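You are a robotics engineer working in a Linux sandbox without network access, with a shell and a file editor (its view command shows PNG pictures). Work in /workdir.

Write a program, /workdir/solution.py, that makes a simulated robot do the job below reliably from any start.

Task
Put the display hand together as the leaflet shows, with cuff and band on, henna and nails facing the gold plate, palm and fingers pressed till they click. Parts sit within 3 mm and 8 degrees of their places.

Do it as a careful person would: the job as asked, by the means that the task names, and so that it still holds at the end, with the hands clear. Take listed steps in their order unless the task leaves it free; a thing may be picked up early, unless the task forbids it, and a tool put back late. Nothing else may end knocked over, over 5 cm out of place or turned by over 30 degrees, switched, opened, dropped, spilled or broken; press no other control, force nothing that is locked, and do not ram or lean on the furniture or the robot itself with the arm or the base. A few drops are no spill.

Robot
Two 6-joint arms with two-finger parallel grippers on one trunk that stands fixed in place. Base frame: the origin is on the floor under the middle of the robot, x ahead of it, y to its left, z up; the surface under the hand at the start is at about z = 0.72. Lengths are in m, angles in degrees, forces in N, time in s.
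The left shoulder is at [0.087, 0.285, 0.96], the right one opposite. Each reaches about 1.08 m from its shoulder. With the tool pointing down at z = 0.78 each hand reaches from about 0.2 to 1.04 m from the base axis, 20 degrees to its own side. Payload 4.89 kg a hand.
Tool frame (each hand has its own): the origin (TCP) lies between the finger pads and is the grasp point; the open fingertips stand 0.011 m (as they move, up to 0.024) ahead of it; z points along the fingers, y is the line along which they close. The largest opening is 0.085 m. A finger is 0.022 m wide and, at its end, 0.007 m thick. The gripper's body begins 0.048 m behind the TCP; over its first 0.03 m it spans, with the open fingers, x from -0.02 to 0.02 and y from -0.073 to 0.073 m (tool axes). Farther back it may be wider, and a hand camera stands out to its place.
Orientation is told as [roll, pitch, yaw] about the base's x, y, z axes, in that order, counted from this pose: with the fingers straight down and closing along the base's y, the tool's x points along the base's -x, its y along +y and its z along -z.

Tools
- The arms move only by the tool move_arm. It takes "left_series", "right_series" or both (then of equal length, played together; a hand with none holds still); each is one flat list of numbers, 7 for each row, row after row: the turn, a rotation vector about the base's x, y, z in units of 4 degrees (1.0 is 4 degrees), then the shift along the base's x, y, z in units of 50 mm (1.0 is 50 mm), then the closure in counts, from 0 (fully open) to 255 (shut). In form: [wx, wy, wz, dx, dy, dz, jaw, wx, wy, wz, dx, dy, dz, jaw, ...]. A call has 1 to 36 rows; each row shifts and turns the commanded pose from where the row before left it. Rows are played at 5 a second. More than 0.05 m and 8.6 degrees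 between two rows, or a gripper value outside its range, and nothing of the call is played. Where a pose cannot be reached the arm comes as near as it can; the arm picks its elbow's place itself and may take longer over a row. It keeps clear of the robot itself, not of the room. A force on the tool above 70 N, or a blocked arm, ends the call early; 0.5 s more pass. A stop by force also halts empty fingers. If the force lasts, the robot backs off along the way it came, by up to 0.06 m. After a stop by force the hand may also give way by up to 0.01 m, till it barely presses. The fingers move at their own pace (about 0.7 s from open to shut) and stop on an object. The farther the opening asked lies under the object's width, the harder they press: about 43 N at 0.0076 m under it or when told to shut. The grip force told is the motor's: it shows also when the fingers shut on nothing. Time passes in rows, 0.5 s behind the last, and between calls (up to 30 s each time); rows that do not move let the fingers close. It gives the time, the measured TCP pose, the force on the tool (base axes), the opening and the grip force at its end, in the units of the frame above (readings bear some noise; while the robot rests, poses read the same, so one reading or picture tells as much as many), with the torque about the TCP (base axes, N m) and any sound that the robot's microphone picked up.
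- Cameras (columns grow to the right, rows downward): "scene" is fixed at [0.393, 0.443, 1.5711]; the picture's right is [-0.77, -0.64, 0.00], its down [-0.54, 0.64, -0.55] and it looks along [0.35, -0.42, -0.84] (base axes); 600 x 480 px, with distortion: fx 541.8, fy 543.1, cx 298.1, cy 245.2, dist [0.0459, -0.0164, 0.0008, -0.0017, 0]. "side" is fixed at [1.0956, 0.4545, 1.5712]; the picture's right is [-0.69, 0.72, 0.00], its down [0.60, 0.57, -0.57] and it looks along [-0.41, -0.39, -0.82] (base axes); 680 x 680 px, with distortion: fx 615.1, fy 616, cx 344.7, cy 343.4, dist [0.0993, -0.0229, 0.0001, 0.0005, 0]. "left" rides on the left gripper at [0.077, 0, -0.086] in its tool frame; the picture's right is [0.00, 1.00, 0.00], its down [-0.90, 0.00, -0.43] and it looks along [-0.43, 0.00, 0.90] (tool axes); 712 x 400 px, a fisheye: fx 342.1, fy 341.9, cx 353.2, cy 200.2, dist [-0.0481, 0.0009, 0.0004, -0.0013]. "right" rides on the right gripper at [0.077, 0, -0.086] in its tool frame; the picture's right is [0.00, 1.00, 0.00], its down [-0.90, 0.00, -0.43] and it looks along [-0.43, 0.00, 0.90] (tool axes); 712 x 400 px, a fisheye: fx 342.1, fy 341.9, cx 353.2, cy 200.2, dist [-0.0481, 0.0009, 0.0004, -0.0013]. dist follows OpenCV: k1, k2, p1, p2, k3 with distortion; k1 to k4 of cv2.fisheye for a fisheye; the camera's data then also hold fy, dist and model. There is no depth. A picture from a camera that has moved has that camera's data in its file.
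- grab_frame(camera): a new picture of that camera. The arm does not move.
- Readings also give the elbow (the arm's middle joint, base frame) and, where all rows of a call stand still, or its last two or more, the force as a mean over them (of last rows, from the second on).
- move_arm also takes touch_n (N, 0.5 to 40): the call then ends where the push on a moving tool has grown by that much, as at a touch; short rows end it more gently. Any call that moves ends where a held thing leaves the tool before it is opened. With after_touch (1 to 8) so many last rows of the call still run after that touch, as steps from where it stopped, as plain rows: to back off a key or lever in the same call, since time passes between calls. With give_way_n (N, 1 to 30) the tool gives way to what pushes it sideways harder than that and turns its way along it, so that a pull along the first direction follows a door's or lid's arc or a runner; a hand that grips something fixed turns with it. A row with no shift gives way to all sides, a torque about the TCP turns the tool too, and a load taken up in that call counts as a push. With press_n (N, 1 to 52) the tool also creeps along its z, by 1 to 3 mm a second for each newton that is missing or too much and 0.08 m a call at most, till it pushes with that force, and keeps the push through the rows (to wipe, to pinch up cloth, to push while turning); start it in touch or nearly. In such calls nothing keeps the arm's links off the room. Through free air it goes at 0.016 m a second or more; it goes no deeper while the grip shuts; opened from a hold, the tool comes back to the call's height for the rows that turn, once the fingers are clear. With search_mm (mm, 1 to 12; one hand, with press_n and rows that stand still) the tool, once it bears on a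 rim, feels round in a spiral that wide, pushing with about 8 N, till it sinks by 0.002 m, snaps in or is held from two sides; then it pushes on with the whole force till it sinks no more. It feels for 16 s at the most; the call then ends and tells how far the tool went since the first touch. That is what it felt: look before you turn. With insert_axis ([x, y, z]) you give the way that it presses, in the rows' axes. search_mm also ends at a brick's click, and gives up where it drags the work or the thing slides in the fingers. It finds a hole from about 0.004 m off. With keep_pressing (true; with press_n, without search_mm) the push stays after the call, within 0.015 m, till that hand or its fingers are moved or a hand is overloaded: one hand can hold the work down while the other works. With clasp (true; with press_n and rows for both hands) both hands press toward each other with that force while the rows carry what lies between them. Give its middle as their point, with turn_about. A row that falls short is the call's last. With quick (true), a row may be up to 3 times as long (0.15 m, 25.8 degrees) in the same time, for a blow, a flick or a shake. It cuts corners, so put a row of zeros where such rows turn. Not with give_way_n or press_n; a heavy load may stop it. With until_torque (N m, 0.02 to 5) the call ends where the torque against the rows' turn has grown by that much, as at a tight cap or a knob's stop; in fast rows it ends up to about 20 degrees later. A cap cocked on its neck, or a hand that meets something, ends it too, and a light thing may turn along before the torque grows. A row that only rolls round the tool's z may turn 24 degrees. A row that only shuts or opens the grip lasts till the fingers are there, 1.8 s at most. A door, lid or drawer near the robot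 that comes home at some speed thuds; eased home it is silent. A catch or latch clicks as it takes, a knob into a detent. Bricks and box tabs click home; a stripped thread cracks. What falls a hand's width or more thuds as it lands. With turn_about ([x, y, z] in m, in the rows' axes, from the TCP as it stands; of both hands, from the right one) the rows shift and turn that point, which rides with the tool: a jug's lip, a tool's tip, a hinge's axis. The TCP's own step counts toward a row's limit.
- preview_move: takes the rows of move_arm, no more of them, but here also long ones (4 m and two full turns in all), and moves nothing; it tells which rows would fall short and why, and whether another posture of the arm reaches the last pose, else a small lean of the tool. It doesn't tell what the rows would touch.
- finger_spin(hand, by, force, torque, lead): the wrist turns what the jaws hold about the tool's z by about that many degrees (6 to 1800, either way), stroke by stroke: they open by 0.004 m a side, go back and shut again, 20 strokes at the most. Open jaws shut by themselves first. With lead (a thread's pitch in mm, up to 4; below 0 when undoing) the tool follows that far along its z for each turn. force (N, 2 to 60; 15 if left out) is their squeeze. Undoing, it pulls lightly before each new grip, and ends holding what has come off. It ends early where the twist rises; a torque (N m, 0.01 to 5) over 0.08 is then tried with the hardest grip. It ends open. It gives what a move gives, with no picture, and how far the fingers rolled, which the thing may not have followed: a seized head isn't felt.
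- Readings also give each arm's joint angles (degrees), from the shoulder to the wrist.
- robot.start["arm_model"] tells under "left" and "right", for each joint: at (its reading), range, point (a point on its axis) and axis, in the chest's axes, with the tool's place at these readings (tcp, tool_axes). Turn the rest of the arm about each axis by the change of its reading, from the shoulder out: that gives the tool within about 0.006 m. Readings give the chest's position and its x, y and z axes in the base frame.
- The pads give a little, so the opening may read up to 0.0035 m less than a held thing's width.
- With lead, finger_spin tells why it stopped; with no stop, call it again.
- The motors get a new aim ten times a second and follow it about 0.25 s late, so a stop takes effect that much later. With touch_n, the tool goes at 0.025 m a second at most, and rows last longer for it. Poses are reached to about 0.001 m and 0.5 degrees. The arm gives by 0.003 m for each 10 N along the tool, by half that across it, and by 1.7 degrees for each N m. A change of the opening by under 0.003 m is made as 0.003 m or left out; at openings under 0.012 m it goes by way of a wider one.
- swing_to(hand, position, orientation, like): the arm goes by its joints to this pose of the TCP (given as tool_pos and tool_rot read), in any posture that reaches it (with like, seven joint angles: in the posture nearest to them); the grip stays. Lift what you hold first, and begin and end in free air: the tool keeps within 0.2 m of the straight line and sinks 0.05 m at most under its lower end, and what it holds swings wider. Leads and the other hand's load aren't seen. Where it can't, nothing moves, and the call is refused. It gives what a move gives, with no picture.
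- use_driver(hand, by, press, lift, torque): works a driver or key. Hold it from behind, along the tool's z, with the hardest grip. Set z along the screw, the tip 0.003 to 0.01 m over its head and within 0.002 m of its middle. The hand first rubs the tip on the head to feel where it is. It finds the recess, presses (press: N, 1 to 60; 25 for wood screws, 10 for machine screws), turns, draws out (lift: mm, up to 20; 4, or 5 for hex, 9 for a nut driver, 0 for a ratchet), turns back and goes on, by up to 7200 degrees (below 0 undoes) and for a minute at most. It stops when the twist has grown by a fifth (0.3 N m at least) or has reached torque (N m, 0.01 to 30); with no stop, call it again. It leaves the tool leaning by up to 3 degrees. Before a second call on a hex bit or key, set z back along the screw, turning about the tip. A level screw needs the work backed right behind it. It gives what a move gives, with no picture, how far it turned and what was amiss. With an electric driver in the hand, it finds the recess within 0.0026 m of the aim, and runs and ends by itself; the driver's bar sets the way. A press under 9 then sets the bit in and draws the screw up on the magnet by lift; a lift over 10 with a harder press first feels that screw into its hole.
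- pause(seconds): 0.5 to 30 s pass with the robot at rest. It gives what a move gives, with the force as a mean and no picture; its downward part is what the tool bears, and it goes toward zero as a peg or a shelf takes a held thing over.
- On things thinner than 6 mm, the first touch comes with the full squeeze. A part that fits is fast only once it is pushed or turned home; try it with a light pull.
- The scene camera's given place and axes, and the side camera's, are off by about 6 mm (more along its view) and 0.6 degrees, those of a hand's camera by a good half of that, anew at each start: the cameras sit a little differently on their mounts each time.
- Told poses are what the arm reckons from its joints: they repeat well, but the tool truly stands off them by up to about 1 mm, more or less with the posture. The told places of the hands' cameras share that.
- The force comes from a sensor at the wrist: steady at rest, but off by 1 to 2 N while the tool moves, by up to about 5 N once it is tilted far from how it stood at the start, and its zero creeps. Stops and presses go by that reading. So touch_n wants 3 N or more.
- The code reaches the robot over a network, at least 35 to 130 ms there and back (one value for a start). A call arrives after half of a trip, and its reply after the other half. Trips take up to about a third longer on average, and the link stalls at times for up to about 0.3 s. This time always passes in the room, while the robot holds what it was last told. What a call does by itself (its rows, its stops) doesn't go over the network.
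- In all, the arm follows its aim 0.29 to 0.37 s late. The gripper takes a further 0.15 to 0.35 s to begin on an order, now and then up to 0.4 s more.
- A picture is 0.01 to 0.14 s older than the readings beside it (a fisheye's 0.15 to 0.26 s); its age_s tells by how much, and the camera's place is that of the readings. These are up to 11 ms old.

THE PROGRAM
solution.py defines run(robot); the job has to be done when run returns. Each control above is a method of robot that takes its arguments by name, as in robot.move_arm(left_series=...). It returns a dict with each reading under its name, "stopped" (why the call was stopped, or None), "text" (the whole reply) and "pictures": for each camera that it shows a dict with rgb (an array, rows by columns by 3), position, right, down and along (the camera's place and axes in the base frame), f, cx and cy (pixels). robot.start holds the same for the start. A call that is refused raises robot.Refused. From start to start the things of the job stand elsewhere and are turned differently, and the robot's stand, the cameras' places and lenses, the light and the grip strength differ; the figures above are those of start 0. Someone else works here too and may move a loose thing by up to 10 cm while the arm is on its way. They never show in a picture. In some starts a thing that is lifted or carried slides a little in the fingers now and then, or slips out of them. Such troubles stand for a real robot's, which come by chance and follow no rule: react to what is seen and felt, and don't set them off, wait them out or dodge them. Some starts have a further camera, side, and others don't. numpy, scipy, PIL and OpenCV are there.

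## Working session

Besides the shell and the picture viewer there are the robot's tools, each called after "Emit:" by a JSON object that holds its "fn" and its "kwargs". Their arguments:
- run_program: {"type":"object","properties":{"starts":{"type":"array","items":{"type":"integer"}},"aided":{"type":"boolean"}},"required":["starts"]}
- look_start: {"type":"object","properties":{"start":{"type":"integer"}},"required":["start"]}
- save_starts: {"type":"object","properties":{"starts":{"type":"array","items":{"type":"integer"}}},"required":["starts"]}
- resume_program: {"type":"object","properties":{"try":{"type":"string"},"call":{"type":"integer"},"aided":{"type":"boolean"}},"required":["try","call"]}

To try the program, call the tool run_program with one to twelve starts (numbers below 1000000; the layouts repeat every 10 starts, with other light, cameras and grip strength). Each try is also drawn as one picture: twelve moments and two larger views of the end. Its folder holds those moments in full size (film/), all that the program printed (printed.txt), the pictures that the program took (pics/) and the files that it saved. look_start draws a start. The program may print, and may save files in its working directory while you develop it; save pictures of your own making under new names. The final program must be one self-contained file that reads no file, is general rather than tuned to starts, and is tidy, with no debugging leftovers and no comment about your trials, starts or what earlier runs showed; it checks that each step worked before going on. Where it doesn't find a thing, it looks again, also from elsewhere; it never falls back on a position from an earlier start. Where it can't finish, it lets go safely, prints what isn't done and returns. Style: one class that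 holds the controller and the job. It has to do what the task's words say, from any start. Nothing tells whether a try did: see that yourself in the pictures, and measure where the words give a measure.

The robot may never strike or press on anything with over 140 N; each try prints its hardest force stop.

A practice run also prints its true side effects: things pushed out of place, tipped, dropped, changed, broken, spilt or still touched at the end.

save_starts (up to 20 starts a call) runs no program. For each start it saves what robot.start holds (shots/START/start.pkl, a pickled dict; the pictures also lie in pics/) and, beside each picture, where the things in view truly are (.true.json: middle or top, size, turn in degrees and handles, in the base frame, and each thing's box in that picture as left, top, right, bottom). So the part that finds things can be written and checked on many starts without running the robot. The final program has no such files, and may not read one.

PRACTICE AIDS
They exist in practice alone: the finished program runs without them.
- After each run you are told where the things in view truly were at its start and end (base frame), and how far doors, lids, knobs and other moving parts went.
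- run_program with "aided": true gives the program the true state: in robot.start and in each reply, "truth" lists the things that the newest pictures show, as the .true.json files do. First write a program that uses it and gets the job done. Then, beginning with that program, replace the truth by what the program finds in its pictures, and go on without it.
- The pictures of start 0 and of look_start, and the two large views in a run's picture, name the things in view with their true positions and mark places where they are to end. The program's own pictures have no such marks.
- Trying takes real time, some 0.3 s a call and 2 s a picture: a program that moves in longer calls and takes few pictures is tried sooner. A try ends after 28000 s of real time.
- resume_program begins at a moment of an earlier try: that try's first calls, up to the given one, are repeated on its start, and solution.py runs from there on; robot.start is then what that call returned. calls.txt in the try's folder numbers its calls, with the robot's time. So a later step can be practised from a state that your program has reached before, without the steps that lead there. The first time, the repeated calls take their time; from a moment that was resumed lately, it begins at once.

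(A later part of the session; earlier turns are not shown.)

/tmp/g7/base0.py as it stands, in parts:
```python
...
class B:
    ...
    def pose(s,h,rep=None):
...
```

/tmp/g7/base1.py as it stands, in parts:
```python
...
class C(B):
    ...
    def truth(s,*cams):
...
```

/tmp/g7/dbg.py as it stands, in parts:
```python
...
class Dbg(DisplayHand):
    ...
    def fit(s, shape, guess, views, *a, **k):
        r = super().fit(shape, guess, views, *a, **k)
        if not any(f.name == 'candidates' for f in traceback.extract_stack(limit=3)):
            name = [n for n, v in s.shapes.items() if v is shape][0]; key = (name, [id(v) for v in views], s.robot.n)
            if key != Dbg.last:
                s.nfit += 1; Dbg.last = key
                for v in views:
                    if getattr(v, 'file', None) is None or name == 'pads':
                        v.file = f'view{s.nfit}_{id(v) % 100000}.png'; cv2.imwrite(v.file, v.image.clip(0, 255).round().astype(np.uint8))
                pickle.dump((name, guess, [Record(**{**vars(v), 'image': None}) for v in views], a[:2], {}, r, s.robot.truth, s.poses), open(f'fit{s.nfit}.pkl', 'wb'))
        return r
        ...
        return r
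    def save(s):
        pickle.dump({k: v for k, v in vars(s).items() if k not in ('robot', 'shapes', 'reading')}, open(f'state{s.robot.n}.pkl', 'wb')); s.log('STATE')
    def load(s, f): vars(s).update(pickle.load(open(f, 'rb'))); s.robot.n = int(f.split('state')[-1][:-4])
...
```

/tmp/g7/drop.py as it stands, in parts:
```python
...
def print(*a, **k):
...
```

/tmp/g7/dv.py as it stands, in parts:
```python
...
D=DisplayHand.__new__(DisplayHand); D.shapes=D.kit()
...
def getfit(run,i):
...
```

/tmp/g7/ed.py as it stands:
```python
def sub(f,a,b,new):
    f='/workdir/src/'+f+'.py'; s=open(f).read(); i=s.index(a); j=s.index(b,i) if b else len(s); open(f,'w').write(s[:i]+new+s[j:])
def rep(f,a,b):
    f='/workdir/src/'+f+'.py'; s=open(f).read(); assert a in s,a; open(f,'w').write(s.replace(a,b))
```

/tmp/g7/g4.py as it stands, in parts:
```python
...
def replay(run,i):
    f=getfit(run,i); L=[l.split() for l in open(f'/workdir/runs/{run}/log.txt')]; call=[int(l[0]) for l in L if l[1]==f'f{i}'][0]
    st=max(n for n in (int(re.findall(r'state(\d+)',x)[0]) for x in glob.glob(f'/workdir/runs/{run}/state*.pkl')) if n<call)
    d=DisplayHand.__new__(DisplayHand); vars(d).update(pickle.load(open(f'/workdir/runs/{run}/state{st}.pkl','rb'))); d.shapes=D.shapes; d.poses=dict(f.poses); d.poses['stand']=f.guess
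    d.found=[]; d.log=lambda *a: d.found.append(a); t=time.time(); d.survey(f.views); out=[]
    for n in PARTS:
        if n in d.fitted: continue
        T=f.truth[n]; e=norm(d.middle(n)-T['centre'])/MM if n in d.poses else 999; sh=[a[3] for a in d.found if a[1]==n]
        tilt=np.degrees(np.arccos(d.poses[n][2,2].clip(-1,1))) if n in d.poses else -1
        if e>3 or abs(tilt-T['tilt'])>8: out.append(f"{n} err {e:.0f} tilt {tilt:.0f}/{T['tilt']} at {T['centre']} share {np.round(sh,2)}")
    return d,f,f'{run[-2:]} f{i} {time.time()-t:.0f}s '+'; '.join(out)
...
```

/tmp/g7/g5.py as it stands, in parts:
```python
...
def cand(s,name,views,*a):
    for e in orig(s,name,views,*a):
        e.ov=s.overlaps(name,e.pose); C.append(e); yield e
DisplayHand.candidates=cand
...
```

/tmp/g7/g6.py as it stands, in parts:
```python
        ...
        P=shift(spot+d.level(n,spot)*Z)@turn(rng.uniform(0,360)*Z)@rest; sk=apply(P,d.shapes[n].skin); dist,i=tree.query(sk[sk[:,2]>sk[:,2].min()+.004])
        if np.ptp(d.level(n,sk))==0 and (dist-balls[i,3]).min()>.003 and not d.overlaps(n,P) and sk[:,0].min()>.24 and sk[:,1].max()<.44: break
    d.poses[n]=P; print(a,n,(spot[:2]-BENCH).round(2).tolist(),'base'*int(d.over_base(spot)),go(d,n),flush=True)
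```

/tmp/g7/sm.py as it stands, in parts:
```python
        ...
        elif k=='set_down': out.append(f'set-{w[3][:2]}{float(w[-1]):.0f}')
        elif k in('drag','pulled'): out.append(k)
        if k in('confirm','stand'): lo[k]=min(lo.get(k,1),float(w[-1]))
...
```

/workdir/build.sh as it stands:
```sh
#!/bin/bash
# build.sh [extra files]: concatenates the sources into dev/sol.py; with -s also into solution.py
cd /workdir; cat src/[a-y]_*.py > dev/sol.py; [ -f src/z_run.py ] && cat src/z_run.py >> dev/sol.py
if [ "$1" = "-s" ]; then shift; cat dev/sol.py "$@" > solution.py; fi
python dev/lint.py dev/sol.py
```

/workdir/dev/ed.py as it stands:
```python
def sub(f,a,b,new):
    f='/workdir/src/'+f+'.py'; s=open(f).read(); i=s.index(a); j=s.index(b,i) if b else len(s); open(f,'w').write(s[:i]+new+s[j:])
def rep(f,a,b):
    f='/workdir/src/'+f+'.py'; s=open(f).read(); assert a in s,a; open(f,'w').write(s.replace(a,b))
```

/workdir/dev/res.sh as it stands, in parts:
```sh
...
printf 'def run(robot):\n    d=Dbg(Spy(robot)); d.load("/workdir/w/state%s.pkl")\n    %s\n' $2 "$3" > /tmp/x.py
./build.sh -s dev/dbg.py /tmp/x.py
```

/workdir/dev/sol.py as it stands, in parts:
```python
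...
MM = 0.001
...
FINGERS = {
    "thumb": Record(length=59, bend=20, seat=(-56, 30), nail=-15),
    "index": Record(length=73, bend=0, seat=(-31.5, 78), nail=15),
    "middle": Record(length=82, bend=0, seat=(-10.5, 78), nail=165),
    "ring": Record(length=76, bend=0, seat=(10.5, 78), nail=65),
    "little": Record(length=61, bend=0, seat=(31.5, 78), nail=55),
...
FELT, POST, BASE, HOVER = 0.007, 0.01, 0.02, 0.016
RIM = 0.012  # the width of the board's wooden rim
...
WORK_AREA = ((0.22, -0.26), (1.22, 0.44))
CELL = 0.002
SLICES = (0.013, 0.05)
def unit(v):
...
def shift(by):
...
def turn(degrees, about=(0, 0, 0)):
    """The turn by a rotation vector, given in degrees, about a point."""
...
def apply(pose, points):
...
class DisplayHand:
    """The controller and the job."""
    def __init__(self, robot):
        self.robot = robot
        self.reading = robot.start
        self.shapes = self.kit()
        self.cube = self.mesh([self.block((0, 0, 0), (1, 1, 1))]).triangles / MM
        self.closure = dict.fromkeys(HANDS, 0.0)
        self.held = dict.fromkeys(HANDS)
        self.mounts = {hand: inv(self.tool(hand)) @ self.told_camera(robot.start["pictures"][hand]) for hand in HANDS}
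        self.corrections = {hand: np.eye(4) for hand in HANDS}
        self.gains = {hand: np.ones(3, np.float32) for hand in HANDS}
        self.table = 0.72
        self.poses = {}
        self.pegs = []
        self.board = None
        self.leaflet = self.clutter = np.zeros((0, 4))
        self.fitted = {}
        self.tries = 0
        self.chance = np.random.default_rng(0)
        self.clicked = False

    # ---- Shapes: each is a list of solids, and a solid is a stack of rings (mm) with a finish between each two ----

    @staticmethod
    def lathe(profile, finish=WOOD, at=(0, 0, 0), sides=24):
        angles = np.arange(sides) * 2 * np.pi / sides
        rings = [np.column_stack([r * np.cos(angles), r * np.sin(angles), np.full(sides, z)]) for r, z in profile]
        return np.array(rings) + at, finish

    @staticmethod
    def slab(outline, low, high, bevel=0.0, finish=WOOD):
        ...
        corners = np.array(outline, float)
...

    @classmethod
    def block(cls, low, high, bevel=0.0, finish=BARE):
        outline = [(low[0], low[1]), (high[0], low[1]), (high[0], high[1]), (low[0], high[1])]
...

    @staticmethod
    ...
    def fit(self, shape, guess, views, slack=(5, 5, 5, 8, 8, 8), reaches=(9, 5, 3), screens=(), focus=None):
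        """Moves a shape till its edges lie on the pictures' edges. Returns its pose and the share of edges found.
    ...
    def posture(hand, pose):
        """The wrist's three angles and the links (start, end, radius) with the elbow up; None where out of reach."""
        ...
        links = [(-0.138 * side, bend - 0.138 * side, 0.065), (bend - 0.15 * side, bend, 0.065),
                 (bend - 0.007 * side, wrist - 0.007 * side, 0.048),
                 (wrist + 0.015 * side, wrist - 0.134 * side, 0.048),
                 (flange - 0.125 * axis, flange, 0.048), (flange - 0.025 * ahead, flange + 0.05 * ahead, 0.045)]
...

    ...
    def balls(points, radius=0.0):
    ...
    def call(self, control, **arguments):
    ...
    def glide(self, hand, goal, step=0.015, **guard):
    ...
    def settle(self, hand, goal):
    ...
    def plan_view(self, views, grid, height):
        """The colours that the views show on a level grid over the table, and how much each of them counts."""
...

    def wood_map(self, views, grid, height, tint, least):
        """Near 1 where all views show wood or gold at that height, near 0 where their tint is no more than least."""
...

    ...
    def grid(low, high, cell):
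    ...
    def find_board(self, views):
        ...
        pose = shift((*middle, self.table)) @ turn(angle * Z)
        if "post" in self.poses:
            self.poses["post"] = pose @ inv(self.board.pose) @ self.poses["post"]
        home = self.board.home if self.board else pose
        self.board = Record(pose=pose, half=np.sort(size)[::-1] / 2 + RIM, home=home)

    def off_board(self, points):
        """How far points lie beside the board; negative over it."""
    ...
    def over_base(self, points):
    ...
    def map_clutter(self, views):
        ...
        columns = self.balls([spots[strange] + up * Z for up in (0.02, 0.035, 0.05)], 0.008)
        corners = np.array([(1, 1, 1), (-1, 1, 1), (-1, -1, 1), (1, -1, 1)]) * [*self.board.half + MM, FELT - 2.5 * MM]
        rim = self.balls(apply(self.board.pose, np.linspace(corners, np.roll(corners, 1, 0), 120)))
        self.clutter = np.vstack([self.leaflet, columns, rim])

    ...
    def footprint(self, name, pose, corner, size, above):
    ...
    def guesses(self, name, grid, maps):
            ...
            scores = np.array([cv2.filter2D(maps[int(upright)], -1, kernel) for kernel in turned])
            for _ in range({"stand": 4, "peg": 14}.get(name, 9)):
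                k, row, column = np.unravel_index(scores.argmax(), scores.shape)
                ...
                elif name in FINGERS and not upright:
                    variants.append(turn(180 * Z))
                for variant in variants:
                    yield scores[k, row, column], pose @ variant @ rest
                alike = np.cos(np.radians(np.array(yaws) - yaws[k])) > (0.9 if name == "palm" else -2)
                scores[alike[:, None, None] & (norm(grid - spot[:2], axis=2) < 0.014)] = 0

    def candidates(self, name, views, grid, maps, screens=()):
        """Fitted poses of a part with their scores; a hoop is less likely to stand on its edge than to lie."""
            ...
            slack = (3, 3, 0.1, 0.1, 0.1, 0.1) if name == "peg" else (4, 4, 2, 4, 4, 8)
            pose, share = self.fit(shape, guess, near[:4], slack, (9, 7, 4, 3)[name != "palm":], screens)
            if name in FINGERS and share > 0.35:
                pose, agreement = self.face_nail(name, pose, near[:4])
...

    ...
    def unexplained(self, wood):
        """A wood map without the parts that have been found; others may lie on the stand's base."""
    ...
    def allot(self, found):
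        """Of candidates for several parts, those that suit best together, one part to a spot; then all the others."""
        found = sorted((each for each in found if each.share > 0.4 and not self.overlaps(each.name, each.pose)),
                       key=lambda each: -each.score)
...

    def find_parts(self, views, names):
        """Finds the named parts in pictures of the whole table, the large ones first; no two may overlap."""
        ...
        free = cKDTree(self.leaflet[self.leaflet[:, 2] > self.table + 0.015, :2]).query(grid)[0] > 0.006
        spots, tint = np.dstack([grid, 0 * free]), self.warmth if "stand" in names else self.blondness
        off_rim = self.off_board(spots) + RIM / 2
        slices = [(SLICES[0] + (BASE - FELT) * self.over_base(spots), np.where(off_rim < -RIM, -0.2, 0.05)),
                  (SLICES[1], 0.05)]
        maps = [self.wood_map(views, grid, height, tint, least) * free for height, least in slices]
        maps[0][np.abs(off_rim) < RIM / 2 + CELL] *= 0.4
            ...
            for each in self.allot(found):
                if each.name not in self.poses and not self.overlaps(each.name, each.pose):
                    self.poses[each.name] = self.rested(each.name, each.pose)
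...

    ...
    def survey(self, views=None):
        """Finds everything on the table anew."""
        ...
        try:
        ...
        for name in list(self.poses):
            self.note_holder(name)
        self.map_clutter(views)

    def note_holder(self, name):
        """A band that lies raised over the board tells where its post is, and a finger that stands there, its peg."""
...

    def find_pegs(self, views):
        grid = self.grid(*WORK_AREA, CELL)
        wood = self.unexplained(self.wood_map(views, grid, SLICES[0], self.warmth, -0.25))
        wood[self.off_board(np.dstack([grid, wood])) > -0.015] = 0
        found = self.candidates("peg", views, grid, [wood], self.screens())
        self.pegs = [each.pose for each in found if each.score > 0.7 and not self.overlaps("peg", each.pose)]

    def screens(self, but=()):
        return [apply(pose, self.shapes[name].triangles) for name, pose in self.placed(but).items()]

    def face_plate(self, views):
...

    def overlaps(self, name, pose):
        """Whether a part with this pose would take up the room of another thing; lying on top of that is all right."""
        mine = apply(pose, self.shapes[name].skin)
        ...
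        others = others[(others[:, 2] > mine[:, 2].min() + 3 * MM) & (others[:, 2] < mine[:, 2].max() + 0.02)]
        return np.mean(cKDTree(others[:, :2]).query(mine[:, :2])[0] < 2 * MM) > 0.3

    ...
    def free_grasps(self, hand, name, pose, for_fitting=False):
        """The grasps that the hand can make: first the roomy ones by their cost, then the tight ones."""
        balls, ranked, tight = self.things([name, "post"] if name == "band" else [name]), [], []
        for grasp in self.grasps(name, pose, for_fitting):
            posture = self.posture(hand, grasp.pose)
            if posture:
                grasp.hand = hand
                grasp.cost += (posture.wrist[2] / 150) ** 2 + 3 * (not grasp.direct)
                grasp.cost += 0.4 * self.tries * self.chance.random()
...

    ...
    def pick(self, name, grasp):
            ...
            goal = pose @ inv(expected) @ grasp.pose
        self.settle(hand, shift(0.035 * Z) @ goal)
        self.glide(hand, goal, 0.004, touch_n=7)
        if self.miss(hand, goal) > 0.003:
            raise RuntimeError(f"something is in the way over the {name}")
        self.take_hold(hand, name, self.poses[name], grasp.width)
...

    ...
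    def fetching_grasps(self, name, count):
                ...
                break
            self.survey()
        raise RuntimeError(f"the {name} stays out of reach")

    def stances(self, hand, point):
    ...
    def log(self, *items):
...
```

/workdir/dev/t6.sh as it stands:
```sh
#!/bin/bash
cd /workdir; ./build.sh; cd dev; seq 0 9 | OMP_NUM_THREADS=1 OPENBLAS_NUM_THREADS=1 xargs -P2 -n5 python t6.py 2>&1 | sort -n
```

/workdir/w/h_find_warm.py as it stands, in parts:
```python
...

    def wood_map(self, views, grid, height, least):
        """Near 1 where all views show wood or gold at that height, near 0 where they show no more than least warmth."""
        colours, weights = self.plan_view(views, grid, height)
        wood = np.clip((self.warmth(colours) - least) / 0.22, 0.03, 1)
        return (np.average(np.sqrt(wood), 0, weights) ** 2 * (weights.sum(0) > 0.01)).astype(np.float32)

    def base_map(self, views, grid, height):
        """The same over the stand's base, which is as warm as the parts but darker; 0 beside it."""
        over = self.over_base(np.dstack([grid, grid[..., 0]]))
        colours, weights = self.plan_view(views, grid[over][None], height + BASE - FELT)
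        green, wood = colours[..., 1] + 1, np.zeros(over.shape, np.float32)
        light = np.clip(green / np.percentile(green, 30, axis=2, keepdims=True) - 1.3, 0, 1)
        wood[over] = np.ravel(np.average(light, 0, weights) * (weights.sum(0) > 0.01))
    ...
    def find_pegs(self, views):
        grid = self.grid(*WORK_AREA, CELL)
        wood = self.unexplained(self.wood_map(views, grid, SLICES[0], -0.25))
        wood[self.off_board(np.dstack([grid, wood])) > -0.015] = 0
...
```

```bash
cd /workdir/dev; python - <<'EOF'
from ed import *
sub('d_vision','    @classmethod\n    def blondness','    @staticmethod\n    def framed','')
sub('h_find','    def wood_map','    @staticmethod\n    def grid','''    def wood_map(self, views, grid, height, least):
        """Near 1 where all views show wood or gold at that height, near 0 where they are no warmer than least.

        Once the stand has been found, the reddish wood of its base doesn't count.
        """
        colours, weights = self.plan_view(views, grid, height)
        warmth, blondness = self.warmth(colours), np.log(colours + 6) @ (-1, 3, -2) + 0.2
        warmth = np.where(self.over_base(np.dstack([grid, 0 * grid[..., 0]])), np.minimum(warmth, blondness), warmth)
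        wood = np.clip((warmth - least) / 0.22, 0.03, 1)
        return (np.average(np.sqrt(wood), 0, weights) ** 2 * (weights.sum(0) > 0.01)).astype(np.float32)

''')
rep('h_find','''        spots, tint = np.dstack([grid, 0 * free]), self.warmth if "stand" in names else self.blondness
''','''        spots = np.dstack([grid, 0 * free])
''')
rep('h_find','self.wood_map(views, grid, height, tint, least)','self.wood_map(views, grid, height, least)')
rep('h_find','SLICES[0], self.warmth, -0.25','SLICES[0], -0.25')
rep('h_find','''                alike = np.cos(np.radians(np.array(yaws) - yaws[k])) > (0.9 if name == "palm" else -2)
                scores[alike[:, None, None] & (norm(grid - spot[:2], axis=2) < 0.014)] = 0
''','''                alike = np.cos(np.radians(np.array(yaws) - yaws[k])) > (0.9 if name in ("stand", "palm") else -2)
                taken = norm(grid - spot[:2], axis=2) < 0.014
                if name in FINGERS:
                    taken |= self.footprint(name, pose @ rest, WORK_AREA[0], taken.shape, 0) > 0
                scores[alike[:, None, None] & taken] = 0
''')
EOF
cd ..; ./build.sh; cd dev; export OMP_NUM_THREADS=1 OPENBLAS_NUM_THREADS=1; (python g4.py 68:6 64:96 69:16 64:91 64:109 > /tmp/o1 & python g4.py 53:35 43:29 42:37 69:88 > /tmp/o2; wait); cat /tmp/o1 /tmp/o2
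cat > g11.py <<'EOF'
"""Finds the stand from scratch in saved surveys."""
from g4 import *
for a in sys.argv[1:]:
    s,i=a.split(':'); run=glob.glob(f'/workdir/runs/02[2-59]*_start{s}')[0].split('/')[-1]; f=getfit(run,int(i))
    L=[l.split() for l in open(f'/workdir/runs/{run}/log.txt')]; call=[int(l[0]) for l in L if l[1]==f'f{i}'][0]
    st=max(n for n in (int(re.findall(r'state(\d+)',x)[0]) for x in glob.glob(f'/workdir/runs/{run}/state*.pkl')) if n<call)
    d=DisplayHand.__new__(DisplayHand); vars(d).update(pickle.load(open(f'/workdir/runs/{run}/state{st}.pkl','rb'))); d.shapes=D.shapes; d.poses={}
    d.find_board(f.views); C=[]; orig=d.candidates
    def cand(name,views,grid,maps,*a):
        cv2.imwrite('/workdir/w/a.png',(maps[0][::-1]*255).astype(np.uint8))
        for e in orig(name,views,grid,maps,*a): C.append(e); yield e
    d.candidates=cand; d.find_parts(f.views,['stand']); T=f.truth['stand']
    print(a,len(d.fitted),len(f.views),[f"e{norm(apply(e.pose,D.shapes['stand'].middle)-T['centre'])/MM:.0f} y{(np.degrees(np.arctan2(e.pose[1,0],e.pose[0,0]))-T['yaw']+90)%180-90:.0f} sh{e.share:.2f} sc{e.score:.2f}" for e in C],flush=True)
EOF
python g11.py 50:45 65:101 71:150 68:95 67:7
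```

```text
68 f6 14s 
64 f96 9s 
69 f16 14s 
64 f91 8s 
64 f109 8s 
53 f35 15s 
43 f29 14s 
42 f37 14s 
69 f88 8s 
50:45 1 8 ['e892 y-3 sh0.20 sc0.43', 'e311 y-1 sh0.26 sc0.49', 'e311 y-1 sh0.26 sc0.49', 'e887 y-44 sh0.14 sc0.37']
65:101 4 10 ['e2 y0 sh0.47 sc0.81', 'e2 y0 sh0.47 sc0.76', 'e13 y1 sh0.24 sc0.50', 'e814 y0 sh0.29 sc0.55']
71:150 5 10 ['e3 y0 sh0.46 sc0.77', 'e19 y1 sh0.25 sc0.51', 'e3 y0 sh0.46 sc0.72', 'e15 y90 sh0.31 sc0.55']
68:95 3 10 ['e1 y-0 sh0.49 sc0.81', 'e1 y-0 sh0.49 sc0.77', 'e19 y-0 sh0.25 sc0.52', 'e19 y-0 sh0.25 sc0.50']
67:7 0 8 ['e566 y71 sh0.18 sc0.50', 'e567 y0 sh0.16 sc0.47', 'e574 y84 sh0.16 sc0.46', 'e563 y-12 sh0.12 sc0.42']
```

View /workdir/w/a.png

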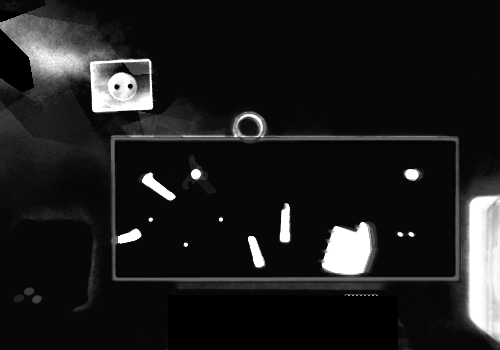

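```bash
cd /workdir/dev; python - <<'EOF'
from ed import *
rep('h_find','''                alike = np.cos(np.radians(np.array(yaws) - yaws[k])) > (0.9 if name in ("stand", "palm") else -2)
                taken = norm(grid - spot[:2], axis=2) < 0.014
                if name in FINGERS:
''','''                alike = np.cos(np.radians(np.array(yaws) - yaws[k])) > (0.9 if name == "palm" else -2)
                taken = norm(grid - spot[:2], axis=2) < 0.014
                if name != "palm":
''')
rep('h_find','{"stand": 4, "peg": 14}','{"stand": 6, "peg": 14}')
rep('h_find','''                    variants.append(turn(180 * Z))
''','''                    variants.append(turn(180 * Z))
                elif name == "stand":
                    variants.append(turn(90 * Z))
''')
rep('h_find','''            pose, share = self.fit(shape, guess, near[:4], slack, (9, 7, 4, 3)[name != "palm":], screens)
''','''            if name == "stand":
                screens = [apply(guess @ pose, self.shapes[rider].triangles) for rider, pose in self.fitted.items()]
            reaches = (9, 7, 4, 3) if name in ("stand", "palm") else (7, 4, 3)
            pose, share = self.fit(shape, guess, near[:4], slack, reaches, screens)
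''')
# pegs are remembered
rep('h_find','''        if "post" in self.poses:
            self.poses["post"] = pose @ inv(self.board.pose) @ self.poses["post"]
''','''        self.pegs = [pose @ inv(self.board.pose) @ peg for peg in self.pegs]
        if "post" in self.poses:
            self.poses["post"] = pose @ inv(self.board.pose) @ self.poses["post"]
''')
sub('h_find','    def find_pegs','    def screens','''    def find_pegs(self, views):
        """Finds the board's pegs. Those seen before are kept, since a part may have come to lie against one."""
        grid = self.grid(*WORK_AREA, CELL)
        wood = self.unexplained(self.wood_map(views, grid, SLICES[0], -0.25))
        wood[self.off_board(np.dstack([grid, wood])) > -0.015] = 0
        pegs = [each.pose for each in self.candidates("peg", views, grid, [wood], self.screens()) if each.score > 0.7]
        pegs += [old for old in self.pegs if all(norm((old - new)[:3, 3]) > 0.01 for new in pegs)]
        self.pegs = [peg for peg in pegs if self.overlap("peg", peg) < 0.8]

''')
rep('h_find','''    def overlaps(self, name, pose):
        """Whether a part with this pose would take up the room of another thing; lying on top of that is all right."""''','''    def overlap(self, name, pose):
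        """The share of a part with this pose that would take up another thing's room; lying on top is all right."""''')
rep('h_find','[0] < 2 * MM) > 0.3','[0] < 2 * MM)')
rep('h_find','each.share > 0.4 and not self.overlaps(each.name, each.pose))','each.share > 0.4 and self.overlap(each.name, each.pose) < 0.3)')
rep('h_find','self.poses and not self.overlaps(each.name, each.pose):','self.poses and self.overlap(each.name, each.pose) < 0.3:')
rep('h_find','''        corners = np.array([(1, 1, 1), (-1, 1, 1), (-1, -1, 1), (1, -1, 1)]) * [*self.board.half + MM, FELT - 2.5 * MM]
        rim = self.balls(apply(self.board.pose, np.linspace(corners, np.roll(corners, 1, 0), 120)))
''','''        sizes = [[(*self.board.half + out, FELT - 2.5 * MM)] for out in (MM, -RIM / 2)]
        corners = np.array([(1, 1, 1), (-1, 1, 1), (-1, -1, 1), (1, -1, 1)]) * sizes
        rim = self.balls(apply(self.board.pose, np.linspace(corners, np.roll(corners, 1, 1), 120)))
''')
rep('e_motion','''                 (bend - 0.007 * side, wrist - 0.007 * side, 0.048),
''','''                 (bend - 0.007 * side, wrist + 0.02 * unit(wrist - bend) - 0.007 * side, 0.055),
''')
# botched grasps
rep('b_init','''        self.fitted = {}
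''','''        self.fitted = {}
        self.botched = []
''')
rep('i_handle','''        """The grasps that the hand can make: first the roomy ones by their cost, then the tight ones."""''','''        """The hand's grasps but those like a botched one: first the roomy ones by their cost, then the tight ones."""''')
rep('i_handle','''            posture = self.posture(hand, grasp.pose)
            if posture:
''','''            posture = self.posture(hand, grasp.pose)
            changes = [inv(botched) @ grasp.pose for botched in self.botched]
            if posture and all(norm(change[:3, 3]) > 0.015 or abs(change[1, 1]) < 0.9 for change in changes):
''')
rep('i_handle','''        self.settle(hand, shift(0.035 * Z) @ goal)
        self.glide(hand, goal, 0.004, touch_n=7)
''','''        self.settle(hand, shift(0.035 * Z) @ goal)
        self.botched.append(goal)
        self.glide(hand, goal, 0.004, touch_n=7)
''')
rep('i_handle','''        self.note_holder(name)
        del self.poses[name]
''','''        self.botched.clear()
        self.note_holder(name)
        del self.poses[name]
''')
rep('i_handle','''            self.survey()
        raise RuntimeError(f"the {name} stays out of reach")''','''            self.survey()
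        self.botched.clear()
        raise RuntimeError(f"the {name} stays out of reach")''')
EOF
sed -i 's/s\.overlaps(name,e\.pose)/s.overlap(name,e.pose)>.3/' g5.py; sed -i 's/not d\.overlaps(n,P)/d.overlap(n,P)<.3/' g6.py; grep -n overlaps *.py ../src/*.py | grep -v "^sol.py" | cut -c1-160
cd ..; ./build.sh; cd dev; export OMP_NUM_THREADS=1 OPENBLAS_NUM_THREADS=1; (python g11.py 50:45 65:101 71:150 & python g11.py 68:95 67:7 64:210; wait)
```

```text
t7.py:7:    for e in sorted(d.candidates(n,V,g,maps),key=lambda e:-e.score)[:5]: print(apply(e.pose,d.shapes[n].middle)*1000,np.degrees(np.arctan2(e.pose[1,0],e
50:45 1 8 ['e889 y1 sh0.22 sc0.46', 'e882 y78 sh0.23 sc0.47', 'e314 y-3 sh0.27 sc0.50', 'e316 y-88 sh0.31 sc0.54', 'e821 y-2 sh0.32 sc0.53', 'e816 y86 sh0.31 sc0.52', 'e863 y3 sh0.29 sc0.46', 'e864 y-89 sh0.33 sc0.50', 'e838 y1 sh0.22 sc0.36', 'e835 y89 sh0.26 sc0.40', 'e50 y26 sh0.18 sc0.29', 'e49 y-67 sh0.18 sc0.30']
68:95 3 10 ['e1 y-0 sh0.73 sc1.05', 'e13 y-88 sh0.30 sc0.62', 'e878 y-36 sh0.25 sc0.47', 'e890 y50 sh0.20 sc0.41', 'e787 y-1 sh0.34 sc0.53', 'e806 y-90 sh0.42 sc0.61', 'e828 y-76 sh0.20 sc0.31', 'e827 y-3 sh0.27 sc0.37', 'e44 y0 sh0.27 sc0.37', 'e49 y90 sh0.25 sc0.35', 'e59 y-0 sh0.22 sc0.31', 'e69 y88 sh0.17 sc0.25']
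67:7 0 8 ['e566 y71 sh0.18 sc0.50', 'e569 y-10 sh0.15 sc0.47', 'e1 y-0 sh0.80 sc1.05', 'e2 y-76 sh0.25 sc0.51', 'e881 y-41 sh0.15 sc0.34', 'e884 y57 sh0.13 sc0.33', 'e810 y-3 sh0.27 sc0.46', 'e807 y85 sh0.28 sc0.47', 'e161 y-62 sh0.02 sc0.17', 'e153 y21 sh0.02 sc0.17', 'e851 y-4 sh0.25 sc0.36', 'e845 y85 sh0.27 sc0.39']
65:101 4 10 ['e2 y0 sh0.70 sc1.04', 'e15 y81 sh0.27 sc0.61', 'e814 y0 sh0.44 sc0.70', 'e810 y90 sh0.41 sc0.66', 'e889 y2 sh0.21 sc0.43', 'e880 y83 sh0.26 sc0.49', 'e856 y-6 sh0.31 sc0.47', 'e849 y-90 sh0.36 sc0.52', 'e831 y-10 sh0.27 sc0.40', 'e826 y83 sh0.36 sc0.49', 'e397 y-89 sh0.21 sc0.33', 'e389 y8 sh0.15 sc0.27']
64:210 6 10 ['e1 y0 sh0.62 sc0.89', 'e12 y-89 sh0.37 sc0.64', 'e879 y-34 sh0.14 sc0.36', 'e886 y45 sh0.16 sc0.38', 'e812 y1 sh0.39 sc0.60', 'e807 y-88 sh0.36 sc0.57', 'e852 y2 sh0.31 sc0.44', 'e845 y-88 sh0.34 sc0.47', 'e827 y5 sh0.30 sc0.41', 'e823 y86 sh0.33 sc0.44', 'e59 y88 sh0.13 sc0.22', 'e51 y0 sh0.21 sc0.30']
71:150 5 10 ['e4 y0 sh0.67 sc0.98', 'e12 y90 sh0.36 sc0.67', 'e813 y-1 sh0.37 sc0.57', 'e807 y-89 sh0.39 sc0.59', 'e884 y-11 sh0.25 sc0.45', 'e875 y56 sh0.13 sc0.33', 'e810 y86 sh0.25 sc0.37', 'e820 y-9 sh0.26 sc0.37', 'e51 y-7 sh0.20 sc0.29', 'e54 y-90 sh0.18 sc0.27', 'e752 y-87 sh0.10 sc0.19', 'e747 y6 sh0.11 sc0.20']
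```

```bash
cd /workdir/dev; python g11.py 50:45 >/dev/null; python - <<'EOF'
from dv import *
f=getfit('024_start50',45); d=D; d.table=.72
g=d.grid(*WORK_AREA,CELL); c,w=d.plan_view(f.views,g,.013); im=np.average(c,0,np.broadcast_to(w[...,None],c.shape))[::-1,:,::-1].clip(0,255).astype(np.uint8)
cv2.imwrite('/workdir/w/a.png',np.hstack([cv2.imread('/workdir/w/a.png'),im]))
print([v.file for v in f.views], f.share)
EOF
```

```text
['view45_23792.png', 'view45_24224.png', 'view45_25536.png', 'view45_23792.png', 'view45_57264.png', 'view45_33504.png', 'view45_62544.png', 'view45_43840.png'] 0.6449880646464582
```

View /workdir/w/a.png

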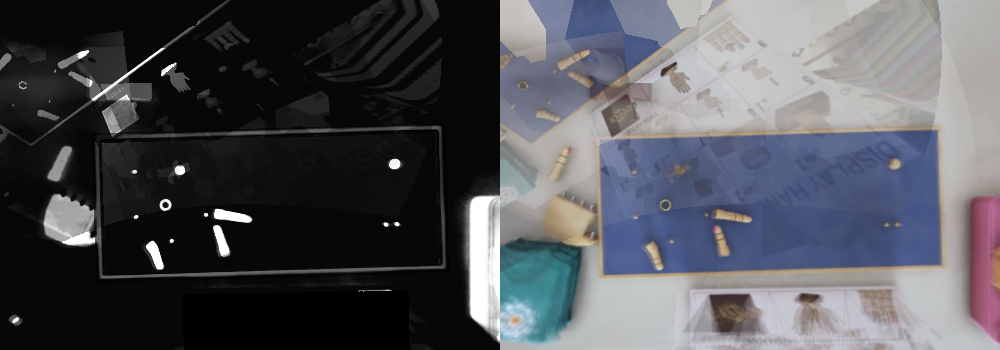

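```bash
cd /workdir; python - <<'EOF'
s=open('dev/dbg.py').read()
s=s.replace("for v in views:\n                    if getattr(v, 'file', None)","for j, v in enumerate(views):\n                    if getattr(v, 'file', None)").replace("{id(v) % 100000}","{j}")
s=s.replace("    def save(s):","    def call(s, control, **a):\n        try: super().call(control, **a)\n        finally:\n            if 'blocked' in str(s.reading.get('stopped')): s.log('BLOCKED', s.reading['stopped'][17:])\n    def save(s):")
open('dev/dbg.py','w').write(s)
s=open('dev/sm.py').read()
s=s.replace("elif k in('drag','pulled')","elif k in('drag','pulled','BLOCKED')"); open('dev/sm.py','w').write(s)
s=open('dev/g4.py').read(); s=s.replace("d.shapes=D.shapes; d.poses=dict","d.shapes=D.shapes; d.botched=[]; d.poses=dict"); open('dev/g4.py','w').write(s)
EOF
dev/t6.sh; cat dev/sims.sh; timeout 400 dev/sims.sh 0 1 2 3 4 5 6 7 8 9
```

```text
0 10 18.1s 1.9 yaw 0.0 9
1 10 17.3s 1.7 yaw 0.0 8
2 10 17.9s 1.6 yaw 0.0 9
3 10 18.1s 1.5 yaw 0.0 9
4 10 17.7s 1.3 yaw 0.0 10
5 10 16.9s 1.8 yaw 0.0 10
6 10 17.7s 1.9 yaw 0.0 12
7 10 17.2s 2.5 yaw 0.0 8
8 10 17.5s 2.6 yaw 0.0 11
9 10 16.8s 2.2 yaw 0.0 12
#!/bin/bash
cd /workdir; ./build.sh; cd dev; echo "$@" | tr ' ' '\n' | OMP_NUM_THREADS=1 OPENBLAS_NUM_THREADS=1 xargs -P2 -n2 python sim.py 2>&1 | sort -n
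0 8 13s 3238 l:index(27,2) @0.34,0.05 l:stand(0,45) @0.46,0.29 l:band(46,2) @0.58,0.03 l:cuff(10,19) @0.70,0.09 r:cuff(0,31) l:palm(10,20) l:thumb(0,8) l:index(2,50) r:middle(0,43) l:ring(3,4) @0.35,0.07 l:ring(2,50) l:little(2,33) r:band(0,34)
1 8 10s 2894 l:stand(0,42) @0.46,0.27 l:band(38,3) @0.58,0.03 l:cuff(20,9) @0.72,0.07 r:cuff(0,41) l:palm(2,20) l:thumb(2,15) l:index(2,9) r:middle(0,43) l:ring(13,5) l:little(2,15) r:band(0,38)
2 8 10s 2954 l:stand(0,44) @0.46,0.27 l:band(46,6) @0.70,0.07 l:cuff(21,10) @0.34,0.09 r:cuff(0,39) l:palm(0,15) l:thumb(1,5) l:index(11,3) r:middle(0,43) l:ring(3,22) l:little(2,9) r:band(0,49)
3 8 16s 3089 l:stand(0,43) @0.46,0.27 l:band(46,5) @0.70,0.07 l:cuff(0,5) @0.34,0.09 r:cuff(0,39) ldrag-palm[-104.   60.]lean35 l:palm(1,15) l:thumb(1,33) l:index(2,13) r:middle(0,43) l:ring(2,5) l:little(0,4) @0.60,0.01 l:little(2,36) r:band(0,49)
4 8 19s 3043 l:stand(0,47) @0.46,0.27 l:band(46,2) @0.56,0.05 l:cuff(10,26) @0.72,0.07 r:cuff(0,36) ldrag-palm[-104.   60.]lean35 l:palm(0,35) l:thumb(0,8) l:index(10,5) r:middle(0,43) l:ring(3,50) l:little(1,5) r:band(0,19)
5 8 21s 3285 l:index(8,5) @0.34,0.15 l:stand(0,43) @0.46,0.27 l:band(38,3) @0.58,0.03 l:cuff(10,44) @0.72,0.07 r:cuff(0,41) PULL ldrag-palm[-113.   41.]lean50 ldrag-palm[-92.  77.]lean35 l:palm(1,50) l:thumb(13,6) l:index(2,50) r:middle(0,43) l:ring(3,11) l:little(2,15) r:band(0,39)
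6 8 19s 3455 l:index(2,13) @0.34,0.07 l:stand(0,49) @0.46,0.27 l:ring(3,42) @0.72,0.03 l:band(46,3) @0.58,0.05 l:cuff(11,22) @0.78,-0.03 r:cuff(0,10) ldrag-palm[-65.  38.]lean50 !nopost-left !nopost-left ldrag-palm[-104.   60.]lean35 l:palm(1,50) l:thumb(10,4) l:index(2,50) r:middle(0,43) l:ring(2,38) l:little(1,8) @0.73,0.04 l:little(2,41) r:band(0,32)
7 8 14s 3081 l:stand(10,50) @0.46,0.27 l:band(46,5) @0.70,0.07 l:cuff(9,10) @0.34,0.11 r:cuff(0,50) ldrag-palm[-41. 113.]lean35 l:palm(2,48) l:thumb(0,24) l:index(1,9) @0.35,0.12 l:index(2,50) r:middle(0,43) l:ring(2,26) l:little(2,18) r:band(0,49)
8 8 10s 3090 l:index(1,4) @0.37,0.07 l:stand(0,40) @0.46,0.27 l:band(46,5) @0.70,0.07 l:cuff(0,7) @0.30,0.21 r:cuff(0,49) l:palm(11,11) l:thumb(1,9) l:index(2,24) r:middle(0,43) l:ring(3,24) l:little(2,5) r:band(0,20)
9 8 18s 3077 l:stand(0,50) @0.46,0.27 l:band(46,3) @0.58,0.03 l:cuff(11,20) @0.34,0.09 r:cuff(0,39) ldrag-palm[-92.  77.]lean50 ldrag-palm[-92.  77.]lean35 l:palm(0,36) l:thumb(2,29) l:index(1,6) r:middle(0,43) l:ring(2,3) l:little(2,6) r:band(0,39)
```

```bash
cd /workdir/dev; python - <<'EOF'
from dv import *
for s in range(10):
    d,S,T=pickle.load(open(f'/tmp/sv{s}.pkl','rb'))
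    print(s,' '.join(f"({p[0,3]*1000:.0f},{p[1,3]*1000:.0f}){'*%.1f'%o if (o:=d.overlap('peg',p))>0 else ''}" for p in sorted(d.pegs,key=lambda p:p[0,3])))
EOF
python sm.py 025 | cut -c1-420
```

```text
0 (519,8) (521,98) (589,-43) (611,97) (660,6) (1018,-30) (1036,85)*0.9 (1040,-30) (1052,84)*0.5
1 (520,0) (520,90) (590,-50) (609,90) (660,0) (1018,-30) (1034,87)*0.9 (1040,-30)
2 (520,-1) (520,89) (590,-51) (610,90) (660,-1) (864,-112)*0.4 (1019,-31) (1035,84)*0.8 (1041,-31)
3 (520,-0) (520,90) (590,-50) (610,90) (660,-0) (1019,-31)*0.4 (1035,85)*1.0 (1041,-30) (1052,84)*0.2
4 (520,-1) (520,90) (590,-51) (610,89) (660,-1) (972,-25)*0.5 (990,-15)*0.5 (1020,-31) (1035,85)*0.9 (1042,-31)
5 (521,0) (521,90) (591,-50) (610,90) (661,0) (1020,-30) (1035,88)*0.9 (1042,-30) (1102,-76)*0.5 (1113,-93)*0.5
6 (519,0) (519,90) (589,-50) (609,90) (660,0) (1014,-66)*0.6 (1018,-30) (1033,88)*0.8 (1040,-29) (1051,86)*0.4 (1103,-65)*0.6 (1110,-109)*0.5
7 (520,-0) (521,90)*0.2 (591,-50) (610,90) (661,-0) (1020,-30) (1036,85)*1.0 (1042,-30)
8 (521,-1) (521,89) (591,-51) (611,90) (661,-0) (696,143) (925,-2)*0.7 (1021,-31) (1037,86)*1.0 (1044,-30) (1053,85)*0.4
9 (520,-1) (520,90) (590,-51) (610,90) (660,-0) (771,-52)*0.8 (989,-77)*0.5 (1020,-31) (1036,85)*0.9 (1042,-30) (1083,-81)*0.5 (1086,-94)*0.5
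025_start53 |1 firs |63 lay_ <81 f5 the stand slipped out of the left hand> set-st5 set-ba-0 |169 cuff <187 f15 the cuff slipped out of the left hand> set-cu-0 a L3 |311 palm drag a L3 s0 s0 |463 thum <483 f55 the thumb slipped out of the left hand> s9 a L3 s7 s0 s0 |660 inde a L3 s2 s3 |758 midd a L3 s0 s2 |829 ring a L3 s2 s2 |925 litt <947 f133 the little slipped out of the left hand> s-0 a L3 s-4 s-0 s-0 |1118 ba
025_start54 |1 firs |64 lay_ set-st0 set-ba0 |116 cuff set-cu0 a L2 |196 palm drag drag a L11 a L4 s0 s0 |426 thum aa L3 s8 s1 s0 |555 inde a L3 s-1 s-2 |649 midd a L4 s0 s0 |718 ring a L3 s-4 s0 s0 |834 litt a L4 s-6 s0 s-0 |950 band a L4 |1001 with confirm0.60 watch0.53 seated0.51 stand0.70
025_start55 |1 firs |63 lay_ set-in1 set-st0 <129 f12 the band slipped out of the left hand> <167 f13 the band is not to be seen>* |357 with confirm0.65 stand0.73
025_start56 |1 firs |63 lay_ <80 f5 no clear way for the left arm> set-in1 set-st0 set-ri0 set-ba-0 |195 cuff set-cu-0 <229 f22 the cuff is not where it was> a L2 |329 palm drag drag drag a L2 s-0 s-0 |595 thum a L3 s1 s0 |693 inde a L4 s-5 s0 s0 |808 midd a L4 s0 s0 |877 ring a L3 s-3 s2 s2 |994 litt set-li-0 a L4 s-6 s-2 s0 |1132 band a L3 |1185 with confirm0.01 stand0.69 watch0.50 seated0.12
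025_start57 |1 firs |64 lay_ set-st0 set-ba-0 |115 cuff set-cu-0 a L2 |192 palm drag a L5 s-0 s-0 |344 thum a L4 s9 s-3 s-1 s-1 |479 inde set-in-0 a L4 s-2 s-2 |595 midd a L3 s0 s0 |665 ring a L3 s-2 s-2 |762 litt a L4 s0 s0 |859 band a L3 |913 with confirm0.60 watch0.47 seated0.45 stand0.67
025_start58 |1 firs |63 lay_ set-in2 set-st1 set-ba-0 |136 cuff set-cu-0 a L3 |214 palm set-pa0 a L3 s-0 s-0 |329 thum aa L4 s7 s0 s0 |457 inde a L3 s-4 s-1 s-2 |586 midd a L3 s2 s2 |655 ring a L4 s-4 s2 s1 |773 litt a L4 s-2 s-2 |869 band a L1 |923 with confirm0.60 watch0.48 seated0.46
025_start59 |1 firs |63 lay_ set-st1 set-ba1 |113 cuff set-cu-1 a L3 |190 palm drag drag a L4 s1 s0 |400 thum a L3 s-14 s-3 s1 s1 |535 inde a L5 s0 s-0 |627 midd a L3 s2 s2 |698 ring aa L3 s-2 s-0 |808 litt a L4 s-2 s-1 |905 band a L3 |959 with confirm0.55 watch0.43 seated0.51 stand0.63
025_start60 |1 firs |63 lay_ set-in-0 set-st0 set-ba-0 |134 cuff set-cu-0 a L3 |212 palm a L12 a L3 s0 s0 |331 thum a L4 s9 s3 s-1 s-1 |469 inde a L4 s-9 s-0 s-1 |587 midd a L2 s-2 s-0 |658 ring set-ri1 a L12 a L4 s-4 s-1 s-1 |819 litt a L4 s-2 s-1 |914 band a L1 |968 with confirm0.55 watch0.48 seated0.43
025_start61 |1 firs |63 lay_ set-st1 set-ba0 |114 cuff set-cu-0 a <182 f19 the cuff slipped out of the right hand> |242 palm a L3 s-0 s-0 |329 thum a L3 s-16 s-1 s0 |447 inde aa L3 s-3 s0 s0 |572 midd a L3 s5 s0 s0 |663 ring set-ri1 <707 f116 the ring slipped out of the left hand> s0 aa L3 s-4 s-2 s-2 |894 litt aa L3 s14 s2 s0 |1023 band a L4 |1077 with confirm0.62 watch0.52 stand0.71 seated0.16
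025_start62 |1 firs |63 lay_ set-st0 <108 f9 the band slipped out of the left hand> |153 cuff set-cu1 a L2 |232 palm aa L4 s1 s1 |338 thum a L3 s4 s2 s2 |454 inde a L5 s-15 s2 s0 |570 midd a L4 s15 s0 s2 |658 ring a L3 s-16 s-2 s-2 |771 litt a L3 s-2 s-2 |865 band <885 f148 the band slipped out of the right hand> a L3 |998 with confirm0.59 stand0.75 watch0.49 seated0.32
```

```bash
cd /workdir/dev; python - <<'EOF'
from ed import *
sub('h_find','        pegs = [each.pose for each in self.candidates("peg"','    def screens','''        found = self.candidates("peg", views, grid, [wood], self.screens())
        pegs = [each.pose for each in found if each.score > 0.7 and self.overlap("peg", each.pose) < 0.3]
        unseen = [old for old in self.pegs if all(norm((old - new)[:3, 3]) > 0.01 for new in pegs)]
        self.pegs = pegs + [peg for peg in unseen if self.overlap("peg", peg) < 0.8]

''')
EOF
cd ..; dev/t6.sh; timeout 400 dev/sims.sh 0 1 2 3 4 5 6 7 8 9
```

```text
0 10 17.6s 1.9 yaw 0.0 7
1 10 17.2s 1.7 yaw 0.0 7
2 10 17.9s 1.6 yaw 0.0 7
3 10 17.9s 1.5 yaw 0.0 7
4 10 18.1s 1.3 yaw 0.0 7
5 10 16.3s 1.8 yaw 0.0 7
6 10 17.5s 1.9 yaw 0.0 7
7 10 17.3s 2.5 yaw 0.0 7
8 10 17.2s 2.6 yaw 0.0 8
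9 10 17.1s 2.2 yaw 0.0 7
0 8 13s 3251 l:index(27,2) @0.34,0.05 l:stand(0,45) @0.46,0.29 l:band(38,42) @0.58,0.03 l:cuff(10,19) @0.70,0.09 r:cuff(0,31) l:palm(10,20) l:thumb(0,8) l:index(2,50) r:middle(0,43) l:ring(3,4) @0.35,0.07 l:ring(2,50) l:little(2,33) r:band(0,34)
1 8 10s 2904 l:stand(0,42) @0.46,0.27 l:band(38,21) @0.58,0.03 l:cuff(20,9) @0.72,0.07 r:cuff(0,41) l:palm(2,20) l:thumb(2,15) l:index(2,9) r:middle(0,43) l:ring(13,5) l:little(2,15) r:band(0,38)
2 8 10s 2953 l:stand(0,44) @0.46,0.27 l:band(38,37) @0.70,0.07 l:cuff(21,10) @0.34,0.09 r:cuff(0,39) l:palm(0,15) l:thumb(1,5) l:index(11,3) r:middle(0,43) l:ring(3,22) l:little(2,9) r:band(0,49)
3 8 15s 3095 l:stand(0,43) @0.46,0.27 l:band(38,8) @0.70,0.07 l:cuff(0,5) @0.34,0.09 r:cuff(0,39) ldrag-palm[-104.   60.]lean35 l:palm(1,15) l:thumb(1,33) l:index(2,13) r:middle(0,43) l:ring(2,5) l:little(0,4) @0.60,0.01 l:little(2,36) r:band(0,49)
4 8 16s 3043 l:stand(0,47) @0.46,0.27 l:band(46,32) @0.56,0.05 l:cuff(10,26) @0.72,0.07 r:cuff(0,36) ldrag-palm[-104.   60.]lean35 l:palm(0,35) l:thumb(0,8) l:index(10,5) r:middle(0,43) l:ring(3,50) l:little(1,5) r:band(0,19)
5 8 18s 3297 l:index(8,5) @0.34,0.15 l:stand(0,43) @0.46,0.27 l:band(38,41) @0.58,0.03 l:cuff(10,44) @0.72,0.07 r:cuff(0,41) PULL ldrag-palm[-120.    0.]lean50 ldrag-palm[-92.  77.]lean35 l:palm(1,50) l:thumb(13,6) l:index(2,50) r:middle(0,43) l:ring(3,11) l:little(2,15) r:band(0,39)
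6 8 18s 3441 l:index(2,13) @0.34,0.07 l:stand(0,49) @0.46,0.27 l:ring(3,42) @0.72,0.03 l:band(46,16) @0.58,0.05 l:cuff(11,22) @0.78,-0.03 r:cuff(0,10) ldrag-palm[-35.   0.]lean50 ldrag-palm[-120.    0.]lean43 !nopost-left ldrag-palm[-104.   60.]lean35 l:palm(1,37) l:thumb(10,4) l:index(2,50) r:middle(0,43) l:ring(2,38) l:little(1,8) @0.73,0.04 l:little(2,41) r:band(0,32)
7 8 14s 3079 l:stand(10,50) @0.46,0.27 l:band(38,41) @0.70,0.07 l:cuff(9,10) @0.34,0.11 r:cuff(0,50) ldrag-palm[-41. 113.]lean35 l:palm(2,48) l:thumb(0,24) l:index(1,9) @0.35,0.12 l:index(2,50) r:middle(0,43) l:ring(2,26) l:little(2,18) r:band(0,49)
8 8 10s 3086 l:index(1,4) @0.37,0.07 l:stand(0,40) @0.46,0.27 l:band(38,27) @0.70,0.07 l:cuff(0,7) @0.30,0.21 r:cuff(0,49) l:palm(11,50) l:thumb(1,9) l:index(2,24) r:middle(0,43) l:ring(3,24) l:little(2,5) r:band(0,20)
9 8 15s 3084 l:stand(0,50) @0.46,0.27 l:band(38,41) @0.58,0.03 l:cuff(11,20) @0.34,0.09 r:cuff(0,39) ldrag-palm[-118.  -21.]lean50 ldrag-palm[-77.  92.]lean35 l:palm(0,38) l:thumb(2,29) l:index(1,6) r:middle(0,43) l:ring(2,3) l:little(2,50) r:band(0,39)
```

```bash
cd /workdir/dev; export OMP_NUM_THREADS=1 OPENBLAS_NUM_THREADS=1; (python g4.py 68:95 71:150 64:91 & python g4.py 65:101 47:56 71:220; wait); (python g6.py 68_95:index 71_150:ring 64_91:index 65_101:middle $(seq 0 14) > /tmp/o1 & python g6.py $(seq 15 39) > /tmp/o2; wait); cat /tmp/o1 /tmp/o2 | cut -c1-170
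```

```text
65 f101 8s 
68 f95 9s 
71 f150 6s 
47 f56 12s 
64 f91 8s 
71 f220 4s band err 175 tilt 96/6 at [0.492, 0.144, 0.748] share [0.63]
68_95:index ok 3s ldrag-index[-23.  -9.]lean0 l:index(2,4)
71_150:ring ok 1s l:ring(13,5)
64_91:index ok 6s l:index(10,2) @0.70,0.07 r:index(0,50)
65_101:middle ok 8s l:middle(46,2) @0.66,0.09 r:middle(0,50)
0 little [0.09, 0.08]  ok 1s l:little(2,23)
1 middle [0.08, 0.02]  ok 3s l:middle(13,4)
2 little [0.11, 0.03]  ok 6s l:little(42,7) @0.72,0.04 l:little(2,43)
3 little [-0.15, -0.01]  ok 1s l:little(13,31)
4 little [-0.1, -0.04]  ok 2s l:little(12,3)
5 ring [-0.05, 0.0] base FAIL no place to hand the ring over 13s l:ring(28,3)
6 middle [0.11, -0.19]  ok 1s l:middle(2,6)
7 band [0.08, -0.07]  ok 0s r:band(0,4)
8 little [-0.08, -0.12]  ok 1s l:little(2,21)
9 index [0.07, -0.07]  ok 6s l:index(12,1) @0.34,0.07 l:index(2,50)
10 little [-0.05, -0.09]  ok 6s l:little(2,14) @0.72,0.04 l:little(2,43)
11 palm [0.12, 0.07]  ok 1s l:palm(0,49)
12 ring [0.05, -0.14]  ok 1s l:ring(13,5)
13 band [-0.18, 0.02]  ok 0s r:band(0,49)
14 thumb [-0.06, -0.13]  ok 1s l:thumb(1,25)
15 band [0.05, -0.13]  ok 0s r:band(0,4)
16 middle [0.11, -0.06]  ok 1s l:middle(13,8)
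17 little [-0.11, -0.04]  ok 1s l:little(2,4)
18 band [0.12, 0.02]  ok 1s r:band(0,1)
19 ring [0.04, -0.13]  ok 1s l:ring(13,5)
20 band [0.02, -0.07]  ok 8s l:band(46,1) @0.58,0.03 r:band(0,39)
21 index [0.09, -0.15]  ok 1s l:index(2,5)
22 little [-0.07, -0.12]  ok 1s l:little(2,10)
23 palm [-0.11, -0.19]  ok 1s l:palm(0,23)
24 index [0.03, -0.15]  ok 1s l:index(2,5)
25 middle [-0.03, 0.09]  ok 1s l:middle(2,20)
26 band [-0.18, 0.03]  ok 0s r:band(0,50)
27 palm [-0.11, -0.21]  ok 1s l:palm(0,25)
28 ring [-0.07, 0.06]  ok 5s l:ring(2,0)
29 band [-0.0, -0.01] base FAIL the band stays out of reach 30s 
30 palm [-0.14, -0.06]  ok 1s l:palm(0,36)
31 middle [0.11, 0.03]  ok 1s l:middle(13,17)
32 band [-0.04, -0.15]  ok 0s r:band(0,6)
33 band [-0.09, 0.02]  ok 0s r:band(0,3)
34 palm [-0.1, -0.16]  ok 1s l:palm(0,45)
35 palm [0.13, -0.04]  ok 1s l:palm(0,30)
36 index [-0.07, 0.06]  ok 1s l:index(2,17)
37 thumb [0.11, -0.03]  ok 3s l:thumb(24,3) @0.70,0.04 l:thumb(1,21)
38 thumb [0.05, -0.07]  ok 1s l:thumb(16,3)
39 band [0.11, -0.08]  ok 0s r:band(0,6)
```

```bash
cd /workdir; ./build.sh; python dev/final.py /tmp/final.py; python dev/lint.py /tmp/final.py x; ./build.sh -s dev/dbg.py dev/drop.py; rm -rf w/src_031; cp -r src w/src_031; df -h /workdir | tail -1; du -sh runs
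```

```text
1767 lines 
unused {'__init__'}
long []
/dev/vda        252G  8.1G   74G  10% /
6.2G	runs
```

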